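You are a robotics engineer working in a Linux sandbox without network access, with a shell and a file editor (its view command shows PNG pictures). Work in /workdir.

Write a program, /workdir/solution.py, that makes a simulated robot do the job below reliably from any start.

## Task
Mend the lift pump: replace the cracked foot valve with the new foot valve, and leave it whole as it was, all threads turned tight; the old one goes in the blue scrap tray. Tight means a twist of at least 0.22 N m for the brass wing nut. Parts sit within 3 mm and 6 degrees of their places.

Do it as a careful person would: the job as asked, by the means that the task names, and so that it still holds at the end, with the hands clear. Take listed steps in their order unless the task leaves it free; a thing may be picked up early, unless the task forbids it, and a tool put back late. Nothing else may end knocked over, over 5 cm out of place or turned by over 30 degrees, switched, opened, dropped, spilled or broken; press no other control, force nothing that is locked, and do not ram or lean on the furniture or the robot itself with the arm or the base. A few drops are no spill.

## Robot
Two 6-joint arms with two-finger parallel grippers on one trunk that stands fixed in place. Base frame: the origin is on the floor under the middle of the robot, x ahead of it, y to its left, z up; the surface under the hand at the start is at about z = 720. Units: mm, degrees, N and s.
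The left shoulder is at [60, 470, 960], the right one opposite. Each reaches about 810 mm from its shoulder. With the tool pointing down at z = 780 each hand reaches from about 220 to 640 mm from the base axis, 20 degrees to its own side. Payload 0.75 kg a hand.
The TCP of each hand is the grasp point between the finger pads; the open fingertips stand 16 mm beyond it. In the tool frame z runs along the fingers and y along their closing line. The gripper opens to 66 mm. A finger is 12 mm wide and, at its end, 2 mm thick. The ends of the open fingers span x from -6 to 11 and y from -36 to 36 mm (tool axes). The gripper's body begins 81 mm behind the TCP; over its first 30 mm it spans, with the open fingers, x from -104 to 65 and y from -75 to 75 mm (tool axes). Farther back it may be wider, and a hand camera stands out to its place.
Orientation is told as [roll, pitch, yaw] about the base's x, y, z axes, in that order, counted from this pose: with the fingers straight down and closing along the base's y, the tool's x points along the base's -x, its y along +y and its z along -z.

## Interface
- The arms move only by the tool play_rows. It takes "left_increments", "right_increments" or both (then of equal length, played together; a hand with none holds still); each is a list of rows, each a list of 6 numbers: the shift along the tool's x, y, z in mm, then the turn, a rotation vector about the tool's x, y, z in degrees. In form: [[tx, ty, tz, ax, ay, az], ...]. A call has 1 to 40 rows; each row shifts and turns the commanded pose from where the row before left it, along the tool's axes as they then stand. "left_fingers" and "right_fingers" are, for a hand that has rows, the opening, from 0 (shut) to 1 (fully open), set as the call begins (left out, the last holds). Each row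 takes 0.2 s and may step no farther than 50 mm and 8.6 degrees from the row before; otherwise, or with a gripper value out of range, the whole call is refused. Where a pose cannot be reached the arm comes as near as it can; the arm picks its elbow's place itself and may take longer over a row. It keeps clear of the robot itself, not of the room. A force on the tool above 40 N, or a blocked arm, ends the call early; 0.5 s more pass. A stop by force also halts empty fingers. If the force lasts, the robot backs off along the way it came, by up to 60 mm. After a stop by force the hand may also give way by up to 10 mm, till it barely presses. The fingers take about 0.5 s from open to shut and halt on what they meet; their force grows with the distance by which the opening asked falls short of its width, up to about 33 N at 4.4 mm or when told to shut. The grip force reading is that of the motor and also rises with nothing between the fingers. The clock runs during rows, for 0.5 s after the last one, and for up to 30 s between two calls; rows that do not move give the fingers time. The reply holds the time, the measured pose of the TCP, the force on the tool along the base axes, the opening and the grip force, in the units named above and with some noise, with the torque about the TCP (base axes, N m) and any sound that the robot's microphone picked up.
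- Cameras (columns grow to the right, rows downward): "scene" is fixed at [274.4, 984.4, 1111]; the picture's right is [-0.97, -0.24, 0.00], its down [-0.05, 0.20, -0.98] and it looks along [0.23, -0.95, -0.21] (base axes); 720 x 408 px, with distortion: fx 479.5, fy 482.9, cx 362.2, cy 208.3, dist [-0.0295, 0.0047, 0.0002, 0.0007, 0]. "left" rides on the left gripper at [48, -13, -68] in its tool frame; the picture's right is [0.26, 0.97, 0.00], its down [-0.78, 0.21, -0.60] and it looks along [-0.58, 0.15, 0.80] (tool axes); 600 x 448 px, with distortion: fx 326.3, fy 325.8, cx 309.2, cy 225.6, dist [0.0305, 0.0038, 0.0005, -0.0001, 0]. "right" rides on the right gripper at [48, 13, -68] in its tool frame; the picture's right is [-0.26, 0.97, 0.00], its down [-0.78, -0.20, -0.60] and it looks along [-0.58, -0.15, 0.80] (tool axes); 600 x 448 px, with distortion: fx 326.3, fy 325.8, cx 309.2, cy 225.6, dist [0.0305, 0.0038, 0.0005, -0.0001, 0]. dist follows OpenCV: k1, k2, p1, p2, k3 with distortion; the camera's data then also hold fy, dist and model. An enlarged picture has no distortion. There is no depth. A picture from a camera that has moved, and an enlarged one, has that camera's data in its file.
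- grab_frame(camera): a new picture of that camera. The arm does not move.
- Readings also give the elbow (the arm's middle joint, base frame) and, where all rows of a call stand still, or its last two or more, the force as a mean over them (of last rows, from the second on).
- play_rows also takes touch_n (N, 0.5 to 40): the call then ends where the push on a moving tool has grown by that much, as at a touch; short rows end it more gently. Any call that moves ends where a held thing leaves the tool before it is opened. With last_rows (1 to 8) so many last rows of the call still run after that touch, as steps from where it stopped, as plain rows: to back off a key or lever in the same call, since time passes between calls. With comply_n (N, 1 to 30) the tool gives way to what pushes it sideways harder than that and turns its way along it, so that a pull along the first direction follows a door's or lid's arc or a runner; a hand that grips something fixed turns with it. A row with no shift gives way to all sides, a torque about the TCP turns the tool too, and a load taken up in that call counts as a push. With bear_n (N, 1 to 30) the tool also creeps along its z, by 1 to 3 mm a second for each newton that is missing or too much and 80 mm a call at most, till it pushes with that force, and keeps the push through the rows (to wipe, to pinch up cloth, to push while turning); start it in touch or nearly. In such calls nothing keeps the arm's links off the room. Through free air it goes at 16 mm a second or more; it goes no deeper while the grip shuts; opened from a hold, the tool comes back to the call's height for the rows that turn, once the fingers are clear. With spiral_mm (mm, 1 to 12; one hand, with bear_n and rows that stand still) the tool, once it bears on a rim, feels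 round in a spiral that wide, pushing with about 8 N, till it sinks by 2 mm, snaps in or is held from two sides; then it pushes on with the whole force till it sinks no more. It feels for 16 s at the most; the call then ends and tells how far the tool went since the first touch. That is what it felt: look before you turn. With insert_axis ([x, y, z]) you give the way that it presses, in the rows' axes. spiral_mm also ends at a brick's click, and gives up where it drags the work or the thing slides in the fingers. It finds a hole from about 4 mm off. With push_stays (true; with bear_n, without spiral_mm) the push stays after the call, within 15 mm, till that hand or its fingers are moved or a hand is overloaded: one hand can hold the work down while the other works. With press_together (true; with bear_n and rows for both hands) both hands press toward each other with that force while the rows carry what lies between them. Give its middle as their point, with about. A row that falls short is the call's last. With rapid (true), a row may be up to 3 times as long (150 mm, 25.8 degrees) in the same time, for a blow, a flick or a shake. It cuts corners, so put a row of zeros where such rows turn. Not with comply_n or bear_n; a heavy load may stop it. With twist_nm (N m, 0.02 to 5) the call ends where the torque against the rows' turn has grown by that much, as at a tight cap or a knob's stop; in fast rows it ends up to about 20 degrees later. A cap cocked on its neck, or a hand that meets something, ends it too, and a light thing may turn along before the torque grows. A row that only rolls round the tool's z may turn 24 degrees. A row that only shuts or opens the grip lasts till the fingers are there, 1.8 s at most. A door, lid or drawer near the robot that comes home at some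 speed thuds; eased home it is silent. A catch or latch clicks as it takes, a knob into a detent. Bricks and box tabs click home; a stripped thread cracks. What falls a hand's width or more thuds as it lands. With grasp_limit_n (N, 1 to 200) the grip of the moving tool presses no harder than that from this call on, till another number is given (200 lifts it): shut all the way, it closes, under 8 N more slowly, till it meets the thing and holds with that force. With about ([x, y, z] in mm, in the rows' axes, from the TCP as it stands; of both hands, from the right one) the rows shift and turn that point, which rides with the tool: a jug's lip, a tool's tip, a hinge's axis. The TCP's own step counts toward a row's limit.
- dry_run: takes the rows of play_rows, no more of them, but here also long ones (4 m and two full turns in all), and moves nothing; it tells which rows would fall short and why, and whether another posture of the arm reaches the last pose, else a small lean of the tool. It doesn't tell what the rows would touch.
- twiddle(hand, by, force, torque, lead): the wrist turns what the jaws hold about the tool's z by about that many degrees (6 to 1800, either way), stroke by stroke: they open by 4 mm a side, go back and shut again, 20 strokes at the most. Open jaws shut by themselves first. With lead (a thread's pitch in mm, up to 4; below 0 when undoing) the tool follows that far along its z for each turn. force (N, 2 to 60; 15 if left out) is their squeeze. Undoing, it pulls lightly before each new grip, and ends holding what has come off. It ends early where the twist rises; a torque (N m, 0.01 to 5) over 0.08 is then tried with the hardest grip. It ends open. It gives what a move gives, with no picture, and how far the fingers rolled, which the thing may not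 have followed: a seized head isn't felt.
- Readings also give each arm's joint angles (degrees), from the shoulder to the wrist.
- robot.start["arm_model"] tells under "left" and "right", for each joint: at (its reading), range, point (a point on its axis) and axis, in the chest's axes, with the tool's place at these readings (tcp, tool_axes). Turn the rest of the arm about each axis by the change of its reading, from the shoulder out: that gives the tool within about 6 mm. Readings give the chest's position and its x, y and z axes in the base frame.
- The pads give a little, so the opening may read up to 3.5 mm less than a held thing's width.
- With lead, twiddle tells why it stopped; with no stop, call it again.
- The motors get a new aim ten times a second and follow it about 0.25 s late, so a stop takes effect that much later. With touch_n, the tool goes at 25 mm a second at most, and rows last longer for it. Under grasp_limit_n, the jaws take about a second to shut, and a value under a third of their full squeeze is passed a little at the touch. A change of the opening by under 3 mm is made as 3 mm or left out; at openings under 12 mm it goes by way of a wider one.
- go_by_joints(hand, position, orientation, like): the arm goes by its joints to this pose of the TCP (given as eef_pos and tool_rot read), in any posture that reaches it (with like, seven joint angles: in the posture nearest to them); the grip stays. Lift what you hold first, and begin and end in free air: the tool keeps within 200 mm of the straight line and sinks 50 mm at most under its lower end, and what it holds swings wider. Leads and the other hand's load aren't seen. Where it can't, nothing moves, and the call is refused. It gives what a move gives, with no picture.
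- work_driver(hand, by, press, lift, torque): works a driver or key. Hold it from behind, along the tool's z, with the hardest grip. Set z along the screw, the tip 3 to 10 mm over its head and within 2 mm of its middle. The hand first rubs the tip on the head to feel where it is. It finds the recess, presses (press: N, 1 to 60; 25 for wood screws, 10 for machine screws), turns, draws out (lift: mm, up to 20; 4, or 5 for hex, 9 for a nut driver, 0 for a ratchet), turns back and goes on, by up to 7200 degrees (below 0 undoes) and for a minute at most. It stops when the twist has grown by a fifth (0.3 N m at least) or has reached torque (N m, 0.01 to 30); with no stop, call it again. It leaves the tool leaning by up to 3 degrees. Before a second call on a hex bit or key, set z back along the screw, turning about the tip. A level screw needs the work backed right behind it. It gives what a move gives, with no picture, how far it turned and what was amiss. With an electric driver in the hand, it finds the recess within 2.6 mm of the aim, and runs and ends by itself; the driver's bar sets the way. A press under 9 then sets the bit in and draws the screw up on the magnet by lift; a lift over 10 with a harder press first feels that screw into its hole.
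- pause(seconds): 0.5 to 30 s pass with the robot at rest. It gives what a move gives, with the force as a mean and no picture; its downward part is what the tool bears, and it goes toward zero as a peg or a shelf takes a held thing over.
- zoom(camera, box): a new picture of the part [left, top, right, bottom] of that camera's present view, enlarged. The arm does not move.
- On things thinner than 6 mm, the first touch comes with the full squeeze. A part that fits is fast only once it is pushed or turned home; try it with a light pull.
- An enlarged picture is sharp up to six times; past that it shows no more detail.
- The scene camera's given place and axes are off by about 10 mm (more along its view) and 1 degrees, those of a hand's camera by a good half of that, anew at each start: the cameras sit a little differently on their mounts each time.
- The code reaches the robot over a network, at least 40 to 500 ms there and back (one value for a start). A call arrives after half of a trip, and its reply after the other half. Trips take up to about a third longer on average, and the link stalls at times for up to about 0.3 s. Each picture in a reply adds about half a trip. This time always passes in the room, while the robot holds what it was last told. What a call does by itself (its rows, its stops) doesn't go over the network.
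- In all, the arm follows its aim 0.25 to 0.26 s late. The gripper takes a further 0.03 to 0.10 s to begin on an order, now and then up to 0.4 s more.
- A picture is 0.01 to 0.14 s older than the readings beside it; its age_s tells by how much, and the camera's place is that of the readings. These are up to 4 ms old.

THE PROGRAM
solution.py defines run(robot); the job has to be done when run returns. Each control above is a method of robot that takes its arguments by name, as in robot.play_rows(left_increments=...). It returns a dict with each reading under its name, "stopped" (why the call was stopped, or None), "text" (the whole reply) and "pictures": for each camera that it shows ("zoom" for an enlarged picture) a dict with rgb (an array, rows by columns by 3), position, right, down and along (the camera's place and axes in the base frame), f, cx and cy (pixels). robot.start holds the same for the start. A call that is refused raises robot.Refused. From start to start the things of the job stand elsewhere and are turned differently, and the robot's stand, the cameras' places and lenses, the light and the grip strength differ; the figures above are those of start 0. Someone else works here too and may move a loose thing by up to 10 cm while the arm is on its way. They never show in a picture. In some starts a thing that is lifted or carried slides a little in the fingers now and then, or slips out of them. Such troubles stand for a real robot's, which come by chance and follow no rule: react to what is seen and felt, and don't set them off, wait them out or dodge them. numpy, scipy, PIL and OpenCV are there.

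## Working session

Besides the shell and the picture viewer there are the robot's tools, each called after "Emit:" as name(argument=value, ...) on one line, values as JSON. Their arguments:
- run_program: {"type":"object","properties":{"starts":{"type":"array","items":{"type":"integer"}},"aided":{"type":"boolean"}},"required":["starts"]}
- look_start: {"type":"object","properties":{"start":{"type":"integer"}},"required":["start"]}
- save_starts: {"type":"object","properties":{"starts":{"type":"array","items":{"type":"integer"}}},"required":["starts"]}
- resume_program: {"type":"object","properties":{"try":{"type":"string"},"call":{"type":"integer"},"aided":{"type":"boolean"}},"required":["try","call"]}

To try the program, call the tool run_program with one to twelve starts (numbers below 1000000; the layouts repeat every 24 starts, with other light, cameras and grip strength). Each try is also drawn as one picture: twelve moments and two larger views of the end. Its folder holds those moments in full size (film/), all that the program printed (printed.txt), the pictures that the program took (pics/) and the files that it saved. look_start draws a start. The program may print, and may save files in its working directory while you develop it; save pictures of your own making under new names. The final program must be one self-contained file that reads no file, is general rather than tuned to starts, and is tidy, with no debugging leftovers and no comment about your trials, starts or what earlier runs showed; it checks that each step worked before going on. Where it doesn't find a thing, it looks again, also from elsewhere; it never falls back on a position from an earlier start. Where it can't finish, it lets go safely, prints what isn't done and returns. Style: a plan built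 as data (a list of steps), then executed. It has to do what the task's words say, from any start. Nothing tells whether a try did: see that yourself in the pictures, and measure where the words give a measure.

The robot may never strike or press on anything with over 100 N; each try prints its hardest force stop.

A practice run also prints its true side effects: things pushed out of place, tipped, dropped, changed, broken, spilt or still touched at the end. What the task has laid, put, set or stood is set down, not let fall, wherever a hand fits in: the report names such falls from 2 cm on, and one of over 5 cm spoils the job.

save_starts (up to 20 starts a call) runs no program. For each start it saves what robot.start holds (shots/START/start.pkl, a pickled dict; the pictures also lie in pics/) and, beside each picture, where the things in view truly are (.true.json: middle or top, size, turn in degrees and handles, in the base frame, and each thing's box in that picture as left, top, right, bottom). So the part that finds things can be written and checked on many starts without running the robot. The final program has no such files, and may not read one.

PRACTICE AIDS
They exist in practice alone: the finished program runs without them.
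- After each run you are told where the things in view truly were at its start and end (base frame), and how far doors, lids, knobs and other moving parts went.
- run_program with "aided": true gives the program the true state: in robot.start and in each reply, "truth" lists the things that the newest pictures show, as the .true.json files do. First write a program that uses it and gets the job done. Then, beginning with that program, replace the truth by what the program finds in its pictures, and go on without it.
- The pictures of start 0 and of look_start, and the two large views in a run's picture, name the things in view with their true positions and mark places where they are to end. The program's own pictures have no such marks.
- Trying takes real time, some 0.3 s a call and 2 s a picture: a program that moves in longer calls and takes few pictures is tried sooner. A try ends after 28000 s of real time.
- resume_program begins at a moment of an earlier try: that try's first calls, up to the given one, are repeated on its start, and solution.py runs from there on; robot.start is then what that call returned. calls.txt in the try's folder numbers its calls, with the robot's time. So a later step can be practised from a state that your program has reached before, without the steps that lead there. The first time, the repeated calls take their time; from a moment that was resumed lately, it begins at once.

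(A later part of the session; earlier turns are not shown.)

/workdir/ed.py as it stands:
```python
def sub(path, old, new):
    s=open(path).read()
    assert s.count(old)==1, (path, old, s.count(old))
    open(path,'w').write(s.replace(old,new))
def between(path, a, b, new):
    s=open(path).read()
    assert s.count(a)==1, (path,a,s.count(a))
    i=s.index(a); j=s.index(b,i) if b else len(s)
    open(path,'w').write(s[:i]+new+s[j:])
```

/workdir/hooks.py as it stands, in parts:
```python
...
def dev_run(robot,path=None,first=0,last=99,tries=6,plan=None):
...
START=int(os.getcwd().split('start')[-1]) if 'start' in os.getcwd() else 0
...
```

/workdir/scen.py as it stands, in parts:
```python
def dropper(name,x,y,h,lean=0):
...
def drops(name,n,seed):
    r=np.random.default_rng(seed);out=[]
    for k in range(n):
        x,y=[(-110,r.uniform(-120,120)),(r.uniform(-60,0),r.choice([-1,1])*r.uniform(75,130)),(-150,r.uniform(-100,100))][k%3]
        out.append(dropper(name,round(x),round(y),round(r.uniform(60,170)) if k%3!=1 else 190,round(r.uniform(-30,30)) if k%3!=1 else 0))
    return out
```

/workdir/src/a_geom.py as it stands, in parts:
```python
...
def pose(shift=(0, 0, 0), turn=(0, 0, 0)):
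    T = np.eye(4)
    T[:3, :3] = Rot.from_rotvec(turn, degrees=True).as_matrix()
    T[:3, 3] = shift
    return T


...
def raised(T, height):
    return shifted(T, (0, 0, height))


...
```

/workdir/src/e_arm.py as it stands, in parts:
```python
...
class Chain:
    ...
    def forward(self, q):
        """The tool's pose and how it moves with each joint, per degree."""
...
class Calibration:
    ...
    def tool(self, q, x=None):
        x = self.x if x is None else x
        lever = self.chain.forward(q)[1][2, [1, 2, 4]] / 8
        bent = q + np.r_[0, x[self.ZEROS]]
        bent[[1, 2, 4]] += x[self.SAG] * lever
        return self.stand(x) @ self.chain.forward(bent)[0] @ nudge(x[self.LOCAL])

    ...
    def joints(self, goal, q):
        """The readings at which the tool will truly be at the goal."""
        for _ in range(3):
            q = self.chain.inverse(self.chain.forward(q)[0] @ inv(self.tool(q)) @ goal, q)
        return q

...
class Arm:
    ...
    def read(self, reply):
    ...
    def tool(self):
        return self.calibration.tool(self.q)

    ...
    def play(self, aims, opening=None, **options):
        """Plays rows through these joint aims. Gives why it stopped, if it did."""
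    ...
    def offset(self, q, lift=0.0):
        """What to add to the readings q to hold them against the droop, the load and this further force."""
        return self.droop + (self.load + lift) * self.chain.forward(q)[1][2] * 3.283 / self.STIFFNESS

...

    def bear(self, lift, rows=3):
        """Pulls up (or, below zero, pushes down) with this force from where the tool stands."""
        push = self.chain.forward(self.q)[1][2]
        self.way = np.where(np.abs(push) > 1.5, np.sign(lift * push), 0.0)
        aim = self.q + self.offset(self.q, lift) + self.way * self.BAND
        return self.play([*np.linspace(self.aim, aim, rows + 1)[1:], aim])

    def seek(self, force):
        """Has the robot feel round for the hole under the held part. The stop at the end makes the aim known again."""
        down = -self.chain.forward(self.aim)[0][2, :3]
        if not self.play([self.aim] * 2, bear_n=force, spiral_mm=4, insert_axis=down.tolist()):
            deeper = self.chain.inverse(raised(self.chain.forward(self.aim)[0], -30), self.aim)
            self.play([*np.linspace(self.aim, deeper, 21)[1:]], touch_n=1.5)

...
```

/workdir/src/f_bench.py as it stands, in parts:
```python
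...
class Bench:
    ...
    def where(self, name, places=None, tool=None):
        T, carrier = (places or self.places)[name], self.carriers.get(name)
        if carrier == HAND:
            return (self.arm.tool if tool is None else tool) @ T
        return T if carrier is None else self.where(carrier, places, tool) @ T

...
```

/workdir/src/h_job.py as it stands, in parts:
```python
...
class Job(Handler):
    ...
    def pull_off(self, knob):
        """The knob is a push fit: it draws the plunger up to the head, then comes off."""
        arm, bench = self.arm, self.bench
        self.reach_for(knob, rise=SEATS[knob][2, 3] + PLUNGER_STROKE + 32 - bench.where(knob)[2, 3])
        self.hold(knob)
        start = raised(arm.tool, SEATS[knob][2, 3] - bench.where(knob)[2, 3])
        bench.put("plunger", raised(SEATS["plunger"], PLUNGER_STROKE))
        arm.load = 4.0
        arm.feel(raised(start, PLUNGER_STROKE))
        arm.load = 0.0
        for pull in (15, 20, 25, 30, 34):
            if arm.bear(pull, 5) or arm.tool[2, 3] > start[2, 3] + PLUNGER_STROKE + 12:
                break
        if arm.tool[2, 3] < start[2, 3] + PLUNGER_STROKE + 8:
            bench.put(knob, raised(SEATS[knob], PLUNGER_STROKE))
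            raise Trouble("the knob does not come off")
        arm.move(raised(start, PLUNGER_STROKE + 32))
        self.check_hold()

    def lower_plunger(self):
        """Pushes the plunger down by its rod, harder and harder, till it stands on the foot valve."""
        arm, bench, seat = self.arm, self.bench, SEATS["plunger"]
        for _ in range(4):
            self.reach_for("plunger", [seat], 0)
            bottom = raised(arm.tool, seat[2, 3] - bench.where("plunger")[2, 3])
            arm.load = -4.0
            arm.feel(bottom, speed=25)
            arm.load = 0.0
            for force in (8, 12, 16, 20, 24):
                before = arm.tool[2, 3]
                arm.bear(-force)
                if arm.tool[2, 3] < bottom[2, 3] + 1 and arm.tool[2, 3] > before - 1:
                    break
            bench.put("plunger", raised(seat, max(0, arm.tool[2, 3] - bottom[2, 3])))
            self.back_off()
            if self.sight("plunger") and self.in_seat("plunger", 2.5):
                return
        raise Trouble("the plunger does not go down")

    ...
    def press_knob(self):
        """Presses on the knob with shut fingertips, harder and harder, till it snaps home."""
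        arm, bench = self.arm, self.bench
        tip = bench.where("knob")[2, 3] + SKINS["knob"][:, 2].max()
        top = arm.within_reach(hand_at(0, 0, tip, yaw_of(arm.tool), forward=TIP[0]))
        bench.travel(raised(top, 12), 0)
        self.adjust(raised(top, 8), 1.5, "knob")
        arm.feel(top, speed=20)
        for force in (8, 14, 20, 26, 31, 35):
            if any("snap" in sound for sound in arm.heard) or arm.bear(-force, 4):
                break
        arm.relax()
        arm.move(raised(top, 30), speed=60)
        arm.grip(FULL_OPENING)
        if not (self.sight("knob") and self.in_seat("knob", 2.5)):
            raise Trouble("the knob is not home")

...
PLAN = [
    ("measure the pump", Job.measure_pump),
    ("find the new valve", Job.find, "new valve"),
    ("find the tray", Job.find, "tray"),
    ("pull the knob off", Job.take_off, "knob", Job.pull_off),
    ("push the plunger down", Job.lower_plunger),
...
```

```bash
cd /workdir && cat mk.sh dev.py hooks.py scen.py plan.py smoke.py ed.py rp.py y2.py sm.sh lg.sh
```

```text
#!/bin/bash
cd /workdir; ./build.sh "$(cat scen.py)
$(cat plan.py)"
# development helpers: logging proxy, overlays
import pickle, os, sys, time
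OUT=open('log.txt','w') if os.getcwd()!='/workdir' else sys.stdout
def log(*a):
    print(*[np.round(x,2) if isinstance(x,(np.ndarray,float,np.floating)) else x for x in a],file=OUT,flush=True)
np.set_printoptions(suppress=True,linewidth=200,precision=2)
class Proxy:
    def __init__(s,robot): s.pump=None; s.r=robot; s.start=robot.start; s.Refused=robot.Refused; s.n=0; s.truth={}; s.calls=[]; s.see(robot.start)
    def see(s,r):
        for t in r.get('truth') or []:
            if 'centre' in t: s.truth.setdefault(t['name'],[]).append(t)
    def __getattr__(s,name):
        def f(**k):
            r=getattr(s.r,name)(**k); s.n+=1; s.truth={} if r.get('truth') else s.truth; s.see(r)

            extra=[l for l in r['text'].split('\n') if not l.startswith(('left_','right_','chest','clock','left joints','right joints','taken'))]
            if extra and name!='zoom': log(f'   [{s.n}] {name}:',' | '.join(extra))
            return r
        return f
def draw(fit,s=1):
    l=fit.outline; im=cv2.resize(l.view.rgb[...,::-1],None,fx=s,fy=s,interpolation=cv2.INTER_CUBIC)
    for u,ok in zip(l.view.project(l.placed(fit.bodies)),fit.hits):
        cv2.circle(im,tuple(np.round(((u+.5)*s-.5)*16).astype(int)),12,(255,255,0) if ok else (255,0,255),-1,cv2.LINE_AA,4)
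    return im
def wire(view,bodies,s=2,im=None):
    if im is None: im=cv2.resize(view.rgb[...,::-1],None,fx=s,fy=s,interpolation=cv2.INTER_CUBIC)
    for hulls,T in bodies:
        o=inv(T)[:3,3]
        for h in hulls:
            a,b=h.points[h.outline(o).T]
            if not len(a) or h.paint==DARK: continue
            P=np.vstack([p+(q-p)*np.linspace(0,1,2+int(np.linalg.norm(q-p)*1.0))[:,None] for p,q in zip(a,b)])
            C=apply(T,P);d=np.linalg.norm(C,axis=1);k=cast(bodies,C/d[:,None])[0]>d-0.7
            for u in view.project(C[k&(C[:,2]>10)]):
                if abs(u).max()<3000: cv2.circle(im,tuple(np.round(((u+.5)*s-.5)*16).astype(int)),8,(255,255,0),-1,cv2.LINE_AA,4)
    return im
def szoom(robot,P,half,name,cam=None):
    c=cam or robot.start['pictures']['scene'];d=np.array(P)-c['position'];z=d@c['along'];u=c['cx']+c['f']*(d@c['right'])/z;v=c['cy']+c['f']*(d@c['down'])/z;h=half*c['f']/z
    r=robot.zoom(camera='scene',box=[int(max(0,u-h*1.76)),int(max(0,v-h)),int(min(720,u+h*1.76)),int(min(408,v+h))])
    cv2.imwrite(f'z{robot.n:04d}_{name}.png',r['pictures']['zoom']['rgb'][...,::-1]);return r

# ---- dev hooks
import traceback
PUMP=[None]
def truth_now(job,only=None,near=None):
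    r=job.arm.robot
    for n,ts in r.truth.items():
        for t in ts:
            if r.pump is None and n=='pump head': r.pump=upright(*t['centre'][:2],720,t['yaw']+90)
    if r.pump is None: return
    for n,ts in r.truth.items():
        if any(w in n for w in only or ('pump','valve','wing','tray')):
            for t in ts:
                p=apply(inv(r.pump),t['centre'])
                if near is None or len(ts)==1 or norm(p[:2]-near[:2,3])<60: log('        truth',n,p[:2],'z',np.array(t['foot_top_z'])-720,'yaw',wrap(t['yaw']+90-yaw_of(r.pump)),'tilt',t['tilt'])
_play=Arm.play
def play(a,aims,opening=None,**o):
    s=_play(a,aims,opening,**o);T=a.tool;who='<'.join(f.name for f in traceback.extract_stack()[-5:-1][::-1] if f.name not in('follow','play','run','attempt','<module>'))
    log(f'[{a.robot.n}] t={a.reply["clock"]:.0f}',who,'tips',apply(T,(0,0,16)),'yaw',round(yaw_of(T)),'q6',round(a.q[5]),'lean',round(lean_of(T),1),'lag',a.aim-a.q,'F',np.round(a.reading('ft_force')).astype(int),'Tz',a.reading('wrist_torque')[2],'w',a.opening,*([s] if s else []))
    return s
Arm.play=play
_fit=Bench.fit
def fit_(b,*a,**k):
    f=_fit(b,*a,**k);b._fits.append(f);return f
_look=Bench.look
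def look(b,loose,error=4.0,guesses=({},),shot=None,eye=None):
    shot=shot or b.arm.picture();cal=b.arm.calibration;x0=cal.camera(shot[1]);b._fits=[]
    who=traceback.extract_stack()[-2].name;b.arm.robot.looks=getattr(b.arm.robot,'__dict__').get('looks',0)+1
    if RECORD and (not any(s is ON_ROD for s in loose.values()) or b.arm.robot.looks%4==0):
        v=shot[0];names={id(globals()[k]):k for k in ('SEATED','SHIFTED','ON_ROD','SLIDING','ON_TABLE','RIDING','HANGING','IN_HAND') if k in globals()}
        pickle.dump(dict(bench=_plain(b),arm=_plain(b.arm),png=cv2.imencode('.png',v.rgb)[1],focal=v.focal,centre=v.centre,q=shot[1],loose={k:names.get(id(s),s) for k,s in loose.items()},error=error,guesses=guesses,eye=eye,who=who,truth=b.arm.robot.truth,pump=b.arm.robot.pump),open(f'look{b.arm.robot.n:04d}_{b.arm.robot.looks}.pkl','wb'))
    t=time.process_time()
    seen=_look(b,loose,error,guesses,shot,eye);fits=b._fits;b._fits=[]
    first=max([f for f in fits if f.names[0]==fits[0].names[0]],key=lambda f:f.merit(f.own[f.names[0]])+3*(f is fits[0]));n=b.arm.robot.n;who='<'.join(f.name for f in traceback.extract_stack()[-6:-1][::-1] if f.name[0]!='<')
    log(f'[{n}] LOOK',who,seen,'cam',six(inv(x0)@cal.camera(shot[1])),{m:first.count(i) for i,m in enumerate(first.names)},f'{time.process_time()-t:.1f}s')
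    for m in list(loose)[:2 if b.riders(HAND) else 1]:
        if m in seen: log('       ',m,np.r_[b.where(m)[:3,3],yaw_of(b.where(m))],'tilt',round(tilt_of(b.where(m))),b.where(m)[:2,2]*57.3,*(['hold',b.places[m][:3,3],b.places[m][:2,2]*57.3] if b.carriers.get(m)==HAND else []))
    if loose: truth_now(b,[kind_of(m) for m in [list(loose)[0],*b.riders(list(loose)[0])]],b.where(list(loose)[0]) if list(loose)[0] in b.places else None)
    tag=f'{n:04d}_{(list(loose) or ["base"])[0].replace(" ","")}'
    cv2.imwrite(f'f{tag}.jpg',draw(first),[1,88])
    return seen
Bench.fit,Bench.look=fit_,look
def _plain(o):
    if isinstance(o,Proxy): return ('@robot',)
    if isinstance(o,Grip): return ('@grip',*o)
    if type(o).__name__ in ('Bench','Arm','Chain','Calibration','Job'): return ('@obj',type(o).__name__,{k:_plain(v) for k,v in o.__dict__.items() if not(k=='arm' and type(o).__name__=='Bench')})
    if isinstance(o,dict): return {k:_plain(v) for k,v in o.items() if k!='pictures'}
    return o
def _live(o,robot):
    if isinstance(o,tuple) and len(o) and isinstance(o[0],str) and o[0]=='@robot': return robot
    if isinstance(o,tuple) and len(o) and isinstance(o[0],str) and o[0]=='@grip': return Grip(*o[1:])
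    if isinstance(o,tuple) and len(o) and isinstance(o[0],str) and o[0]=='@obj':
        x=object.__new__(globals()[o[1]]);x.__dict__.update({k:_live(v,robot) for k,v in o[2].items()});return x
    if isinstance(o,dict): return {k:_live(v,robot) for k,v in o.items()}
    return o
def ckpt(job,name):
    r=job.arm.robot
    pickle.dump((_plain(job),r.n,r.start['pictures']['scene'],r.pump),open(f'ck_{name}.pkl','wb'));log('CKPT',name,'call',r.n)
def restore(robot,path):
    d,n,scene,pump=pickle.load(open(path,'rb'));robot=Proxy(robot);robot.n=n;robot.pump=pump
    robot.start=dict(robot.start);robot.start['pictures']={**(robot.start.get('pictures') or {}),'scene':scene}
    job=_live(d,robot);job.bench.arm=job.arm
    return job
def peek(job,P,half,name):
    return szoom(job.arm.robot,apply(inv(job.arm.calibration.stand()),P),half,name)
def peek_hand(job,half,name,up=80):
    r=job.arm.robot;v=View(r.start['pictures']['scene']);T=job.arm.tool
    if not hasattr(job,'_fix'):
        f=find_pump(v,raised(v.given,-720),[10,10,12,1,1,1],(500,0),550,range(0,360,45));job._fix=inv(f.pump)@f.camera@inv(v.given)
    P=apply(inv(job._fix),T[:3,3]+[0,0,up]);z=View(szoom(r,P,half,name)['pictures']['zoom']);C=inv(job._fix@z.given)
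    pickle.dump(dict(rgb=z.rgb,focal=z.focal,centre=z.centre,C=C,tool=T,opening=job.arm.opening),open(f'hand{r.n:04d}.pkl','wb'))
def dev_run(robot,path=None,first=0,last=99,tries=6,plan=None):
    t0=time.time()
    job=restore(robot,path) if path else Job(start_looking(Proxy(robot)))
    for i,(words,step,*things) in list(enumerate(plan or PLAN))[first:last+1]:
        ckpt(job,i);log('=====',i,words,f'real {time.time()-t0:.0f}')
        for k in range(tries):
            try:
                if k: job.recover(trouble,k%2==0)
                step(job,*things);break
            except Exception as e:
                trouble=e;log('TROUBLE',i,repr(e));log(traceback.format_exc());print('trouble',i,e);ckpt(job,f'fail{i}_{k}')
                try: peek(job,job.arm.tool[:3,3]*[1,1,0]+[0,0,110],170,'trouble')
                except Exception: pass
                if not isinstance(e,Trouble): return job
        else: print('failed',i,words);return job
    ckpt(job,i+1);log(f'real {time.time()-t0:.0f}');print('done');return job
START=int(os.getcwd().split('start')[-1]) if 'start' in os.getcwd() else 0
RECORD=True
def dropper(name,x,y,h,lean=0):
    done=[]
    def step(job):
        if not done:
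            job.pick_up(name)
            T=job.easiest(name,[upright(x,y,h,yaw)@pose(turn=(0,lean,0)) for yaw in range(0,360,20)])
            job.bench.travel(job.tool_for(name,T));done.append(1)
            job.arm.play([job.arm.aim]*6,66);raise Slip('dev drop')
        job.park(name);log('STOOD',name);truth_now(job,[kind_of(name)])
    return (f'drop {name} {x} {y} {h} {lean}',step)
def drops(name,n,seed):
    r=np.random.default_rng(seed);out=[]
    for k in range(n):
        x,y=[(-110,r.uniform(-120,120)),(r.uniform(-60,0),r.choice([-1,1])*r.uniform(75,130)),(-150,r.uniform(-100,100))][k%3]
        out.append(dropper(name,round(x),round(y),round(r.uniform(60,170)) if k%3!=1 else 190,round(r.uniform(-30,30)) if k%3!=1 else 0))
    return out
def run(robot):
    if START in (7,31,2,15): dev_run(robot)
    elif START in (16,17): dev_run(robot,plan=PLAN[:3]+drops('new valve',8,START))
    elif START in (18,19): dev_run(robot,plan=PLAN[:5]+drops('knob',8,START))
    else: dev_run(robot,plan=PLAN[:6]+drops('left nut',7,START))
# runs the steps against a kinematic stand-in with vision stubbed out, to catch plain errors and planning dead ends
import runpy,sys,pickle,os,numpy as np,json,glob,time
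os.makedirs('/tmp/smoke',exist_ok=True)
def go(n):
    os.chdir('/tmp/smoke')
    G=runpy.run_path('/workdir/solution.py');G=G['run'].__globals__ if G['run'].__globals__.get('Arm') else G
    s=pickle.load(open(f'/workdir/shots/{n}/start.pkl','rb'))
    class R:
        start=s;Refused=KeyError
        def play_rows(self,**k): return s
    job=G['Job'](G['Arm'](G['Proxy'](R()),'left'));G['ckpt'](job,'x');print('ckpt ok')
go(0)
def sub(path, old, new):
    s=open(path).read()
    assert s.count(old)==1, (path, old, s.count(old))
    open(path,'w').write(s.replace(old,new))
def between(path, a, b, new):
    s=open(path).read()
    assert s.count(a)==1, (path,a,s.count(a))
    i=s.index(a); j=s.index(b,i) if b else len(s)
    open(path,'w').write(s[:i]+new+s[j:])
# offline replay helpers
import sys,glob,pickle
src=open('/workdir/solution.py').read();exec(src)
RECORD=False
class FakeRobot:
    n=0;truth={};pump=None
def load(f):
    r=pickle.load(open(f,'rb'));rob=FakeRobot();b=_live(r['bench'],rob);b.arm=_live(r['arm'],rob);rob.truth=r['truth'];rob.pump=r['pump']
    if not hasattr(b.arm.chain,'ranges'): b.arm.chain.ranges=np.array([[-175,175],[-104,70],[2,178],[-175,175],[-105,126],[-175,175.]])
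    v=object.__new__(View);v.focal,v.centre=r['focal'],r['centre'];v.rgb=cv2.imdecode(r['png'],1);v.size=np.array(v.rgb.shape[1::-1])
    v.image=cv2.GaussianBlur(v.rgb.astype(np.float32),(0,0),.6);v.maps=paint_maps(v.image)
    j=Job(b.arm);j.bench=b;r['loose']={k:globals()[s] if isinstance(s,str) else s for k,s in r['loose'].items()}
    return j,(v,r['q']),r
Bench.look=_look;Bench.fit=_fit
exec(open('rp.py').read())
for pat,name in (('runs/026_start14/look0653*','knob'),('runs/026_start14/look0655*','knob'),('runs/026_start3/look0493*','right nut'),('runs/026_start3/look0468*','right nut')):
    j,shot,r=load(sorted(glob.glob(pat))[0]);b=j.bench;t=time.time()
    h=b.hints(name,shot,j.arm.tool[:2,3],330);print(pat,np.array(h));ok=b.spot(name,shot,h);T=b.where(name)
    print(ok,middle_of(name,T),tilt_of(T),f'{time.time()-t:.1f}s');truth_now(j,[kind_of(name)])
    if not stands(T):
        j.grip=FALLEN_GRIPS[kind_of(name)];t=time.time();G=T@j.fallen_grasp(name);print('grasp',G[:3,3],yaw_of(G),lean_of(G),j.arm.spare_travel(G),f'{time.time()-t:.1f}s')
        b.places[name]=inv(G)@T;b.carriers[name]=HAND;t=time.time();p=j.free_place(name,45);U=j.most_upright(name,p);G=j.tool_for(name,U);print(p,tilt_of(U),G[:3,3],yaw_of(G),lean_of(G),j.arm.spare_travel(G),f'{time.time()-t:.1f}s')
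#!/bin/bash
# summary of a run
for d in $(ls -d runs/$1_* | sort -V); do echo "== $d $(grep ===== $d/log.txt | tail -1) $(grep -c . $d/calls.txt) calls"; grep "TROUBLE\|heard\|left the tool;\|went since" $d/log.txt | grep -v "heard: pop$\|heard: snap$\|^\[" | cut -c1-150; done
#!/bin/bash
# usage: lg.sh rundir [from] [to] : compact log
awk -v a=${2:-0} -v b=${3:-99999} 'match($0,/^ *\[[0-9]+\]/){s=substr($0,RSTART,RLENGTH);gsub(/[^0-9]/,"",s);n=s+0} n>=a&&n<=b' runs/$1*/log.txt | sed -E 's/ +/ /g; s/\[ /[/g; s/ \]/]/g; s/<dev_run//; s/'"'"'//g' | cut -c1-${W:-200}
```

```bash
cd /workdir && cat > e1.py <<'EOF'
from ed import *
between('src/e_arm.py','    def bear(self','    def seek(','''    def bear(self, lift, rows=3, over=None):
        """Pulls up (or, below zero, pushes down) with this force from where the tool stands, or plumb over a pose."""
        q = self.q if over is None else self.calibration.joints(raised(over, self.tool[2, 3] - over[2, 3]), self.q)
        push = self.chain.forward(q)[1][2]
        self.way = np.where(np.abs(push) > 1.5, np.sign(lift * push), 0.0)
        aim = q + self.offset(q, lift) + self.way * self.BAND
        return self.play([*np.linspace(self.aim, aim, rows + 1)[1:], aim])

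''')
sub('src/h_job.py','if arm.bear(pull, 5) or','if arm.bear(pull, 5, start) or')
sub('src/h_job.py','                arm.bear(-force)\n','                arm.bear(-force, over=bottom)\n')
sub('src/h_job.py','arm.bear(-force, 4):','arm.bear(-force, 4, top):')
EOF
python e1.py; ./mk.sh; cat build.sh; W=220 ./lg.sh 028_start31 | grep -n -i "plunger" | head -40
```

```text
#!/bin/bash
# usage: build.sh 'python code of run()'
cd /workdir; cat src/[a-h]_*.py dev.py hooks.py > solution.py; echo "$1" >> solution.py; python -m py_compile solution.py
69:===== 4 push the plunger down real 117
71:[40] LOOK sight<locate<is_still_there<close_in<reach_for [plunger, head, base] cam [-0.9 0.48 -0.11 0.08 0.19 -0.01] {plunger: (59, 44), head: (87, 81), barrel: (0, 0), base: (53, 49)} 0.8s
72: plunger [-0.33 0.24 120.57 -0.] tilt 0 [-0.29 0.17]
73: truth pump plunger [0. 1.41] z [117. 249.] yaw 0.0 tilt 1
76:[43] LOOK sight<locate<is_still_there<close_in<reach_for [plunger, head, base] cam [-0.21 0.04 -0.02 -0.03 0.07 0.01] {plunger: (68, 41), head: (128, 119), barrel: (2, 1), base: (57, 55)} 0.9s
77: plunger [-0.33 0.16 120.09 -0.] tilt 0 [-0.3 0.15]
78: truth pump plunger [0. 1.41] z [117. 249.] yaw 0.0 tilt 1
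80:[45] t=97 grip<shut_on<reach_for<lower_plunger tips [-0.77 3.09 242.35] yaw 75 q6 1 lean 12.2 lag [0.2 -0.5 1.64 0.11 -0.89 0.29] F [-4 -3 2] Tz 0.08 w 9.2
81:[46] t=101 feel<lower_plunger tips [-0.35 2.5 192.94] yaw 75 q6 1 lean 13.0 lag [0.35 0.92 1.95 0.01 -0.94 0.58] F [0 0 14] Tz 0.05 w 9.2
82:[47] t=102 bear<lower_plunger tips [-0.96 0.39 190.26] yaw 76 q6 1 lean 12.4 lag [0.06 0.19 2.03 -0.17 -0.32 -0.01] F [7 6 10] Tz 0.01 w 9.2
83:[48] t=104 bear<lower_plunger tips [-1.04 -1.31 187.66] yaw 76 q6 1 lean 12.1 lag [0.02 0.76 2.22 0.09 0.19 -0.01] F [0 0 9] Tz 0.08 w 9.2
84:[49] t=105 bear<lower_plunger tips [-0.74 -2.03 184.34] yaw 76 q6 1 lean 12.1 lag [0.08 1.22 2.43 0.03 0.83 0.02] F [6 3 13] Tz 0.02 w 9.2
85:[50] t=106 bear<lower_plunger tips [-1.61 -5.36 177.01] yaw 76 q6 1 lean 11.2 lag [0.07 1.5 2.53 -0.07 0.65 -0.01] F [12 6 18] Tz -0.06 w 9.2
92: File "solution.py", line 1497, in lower_plunger
110:[58] LOOK sight<locate<is_still_there<close_in<reach_for [plunger, head, base] cam [0.07 0.1 -0.02 0.06 -0.03 -0.04] {plunger: (23, 23), head: (77, 74), barrel: (0, 0), base: (50, 49)} 0.6s
111: plunger [-0.09 0.08 59.53 -0.] tilt 0 [-0.05 0.04]
112: truth pump plunger [0. 0.] z [59. 190.] yaw -1.0 tilt 0
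114:[60] LOOK sight<locate<is_still_there<close_in<reach_for [plunger, head, barrel, base] cam [-0.12 0.27 0.21 -0.03 0.06 -0.1] {plunger: (26, 26), head: (138, 128), barrel: (38, 35), base: (82, 82)} 0.2s
115: plunger [-0.14 0.09 59.37 -0.] tilt 0 [-0.08 0.04]
116: truth pump plunger [0. 0.] z [59. 190.] yaw -1.0 tilt 0
119:[63] LOOK sight<locate<is_still_there<close_in<reach_for [plunger, head, barrel, base] cam [0.15 0.35 0.02 0.01 0.04 -0.] {plunger: (30, 26), head: (146, 134), barrel: (35, 35), base: (77, 74)} 1.5s
120: plunger [-0.05 -0.07 58.74 -0.] tilt 0 [-0.08 0.01]
121: truth pump plunger [0. 0.] z [59. 190.] yaw -1.0 tilt 0
123:[65] t=131 grip<shut_on<reach_for<lower_plunger tips [0.61 2.79 178.86] yaw 75 q6 1 lean 6.0 lag [0.21 0.36 0.4 0.01 0.21 0.35] F [-11 -7 0] Tz 0.08 w 9.2
124:[66] t=132 feel<lower_plunger tips [0.59 2.72 178.82] yaw 75 q6 1 lean 5.8 lag [0.21 0.52 1.19 -0.06 -0.03 0.35] F [-12 -8 3] Tz 0.08 w 9.2
125:[67] t=133 bear<lower_plunger tips [0.51 1.98 178.6] yaw 75 q6 1 lean 5.6 lag [-0.12 1.4 0.79 0.05 0.64 0.02] F [1 1 9] Tz -0.02 w 9.2
126:[68] t=134 bear<relax<back_off<lower_plunger tips [0.54 1.78 178.76] yaw 75 q6 1 lean 5.2 lag [-0.1 -0.88 0.79 0.06 -0.31 0.02] F [-18 -10 -8] Tz -0.03 w 9.2
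127:[69] t=136 grip<back_off<lower_plunger tips [0. 2.04 178.75] yaw 75 q6 1 lean 5.3 lag [-0.08 -0.78 0.58 -0.14 -0.11 -0.] F [7 4 2] Tz -0.03 w 34.3
128:[70] t=138 move<back_off<lower_plunger tips [0.23 1.77 208.39] yaw 75 q6 1 lean 7.6 lag [-0.08 -1.38 -0.07 0.09 0.17 0.03] F [1 1 -5] Tz -0.02 w 34.3
129:[71] LOOK sight<lower_plunger<run [plunger, head, barrel, base] cam [0.06 0.04 0.07 0.02 -0. -0.03] {plunger: (24, 23), head: (148, 140), barrel: (34, 34), base: (83, 79)} 1.4s
130: plunger [0.13 -0.21 58.61 -0.] tilt 0 [0.04 -0.08]
131: truth pump plunger [0.71 -0.71] z [59. 190.] yaw -1.0 tilt 0
```

```bash
cd /workdir && cat >> scen.py <<'EOF'
def low_drops(name,n,seed):
    r=np.random.default_rng(seed)
    return [dropper(name,round(r.uniform(-170,-120)),round(r.uniform(-100,100)),round(r.uniform(18,45)),round(r.choice([-1,1])*r.uniform(35,48))) for k in range(n)]
EOF
cat > plan.py <<'EOF'
def run(robot):
    if START in (7,31,55,3): dev_run(robot)
    elif START in (16,17,18,19): dev_run(robot,plan=PLAN[:5]+low_drops('knob',7,START))
    else: dev_run(robot,plan=PLAN[:6]+drops('left nut',7,START))
EOF
./mk.sh; sed -i 's/j.grip=FALLEN_GRIPS\[kind_of(name)\];t=time.time();G=T@j.fallen_grasp(name)/t=time.time();j.grip,G=j.rough_grasp(name);G=T@G/' y2.py
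python - <<'EOF'
import re
s=open('/workdir/rp.py').read()
s=s.replace("    v=object.__new__(View)","    if not hasattr(b.arm.chain,'signs'): b.arm.chain.signs=np.ones(6)\n    v=object.__new__(View)")
open('/workdir/rp.py','w').write(s)
EOF
python y2.py
```

```text
runs/026_start14/look0653* [[-177.69  -68.87    0.  ]]
True [-173.4   -72.73   18.48] 179.4277869170591 2.0s
        truth red pump knob [-172.  -72.] z [ 0. 37.] yaw -75.0 tilt 180
grasp [-171.22  -72.76   20.25] -179.80283773429596 35.0 17.23876144488608 0.5s
[-80. 220.   0.] 102.56082055829323 [-79.42 221.09  22.78] 59.99999999999999 41.999999999999986 26.72550789156751 0.9s
runs/026_start14/look0655* [[-173.71  -72.03    0.  ]]
True [-173.27  -73.1    18.41] 177.0268395759544 1.7s
        truth red pump knob [-172.  -72.] z [ 0. 37.] yaw -75.0 tilt 180
grasp [-170.9   -73.37   20.19] 179.08068267697985 34.99999999999998 16.75952341896115 0.5s
[-80. 220.   0.] 100.81910388980471 [-79.6  221.16  22.7 ] 59.999999999999986 42.0 26.733708417773485 0.8s
runs/026_start3/look0493* [[ 76.42 190.2    0.  ]
 [172.42 -10.8    0.  ]]
True [ 71.4  190.18   8.34] 120.86465093435585 1.9s
        truth brass wing nut [ 0. 52.] z [153. 178.] yaw -37.0 tilt 0
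        truth brass wing nut [ 72. 190.] z [-6. 23.] yaw -48.0 tilt 120
grasp [ 66.83 195.46  16.57] -49.15476921875383 41.99999999999997 24.444351559466902 0.5s
[  0. 300.   0.] 36.864650934355744 [ -1.3  307.35  23.38] 100.00000000000001 41.999999999999886 23.271383673899678 0.5s
runs/026_start3/look0468* [[-217.   -118.51    0.  ]
 [ -42.98  -75.48   20.  ]]
True [-218.37 -118.13   12.5 ] 0.0 2.5s
        truth brass wing nut [ 0. 52.] z [153. 178.] yaw -37.0 tilt 0
        truth brass wing nut [-218. -117.] z [ 0. 25.] yaw 84.0 tilt 0
```

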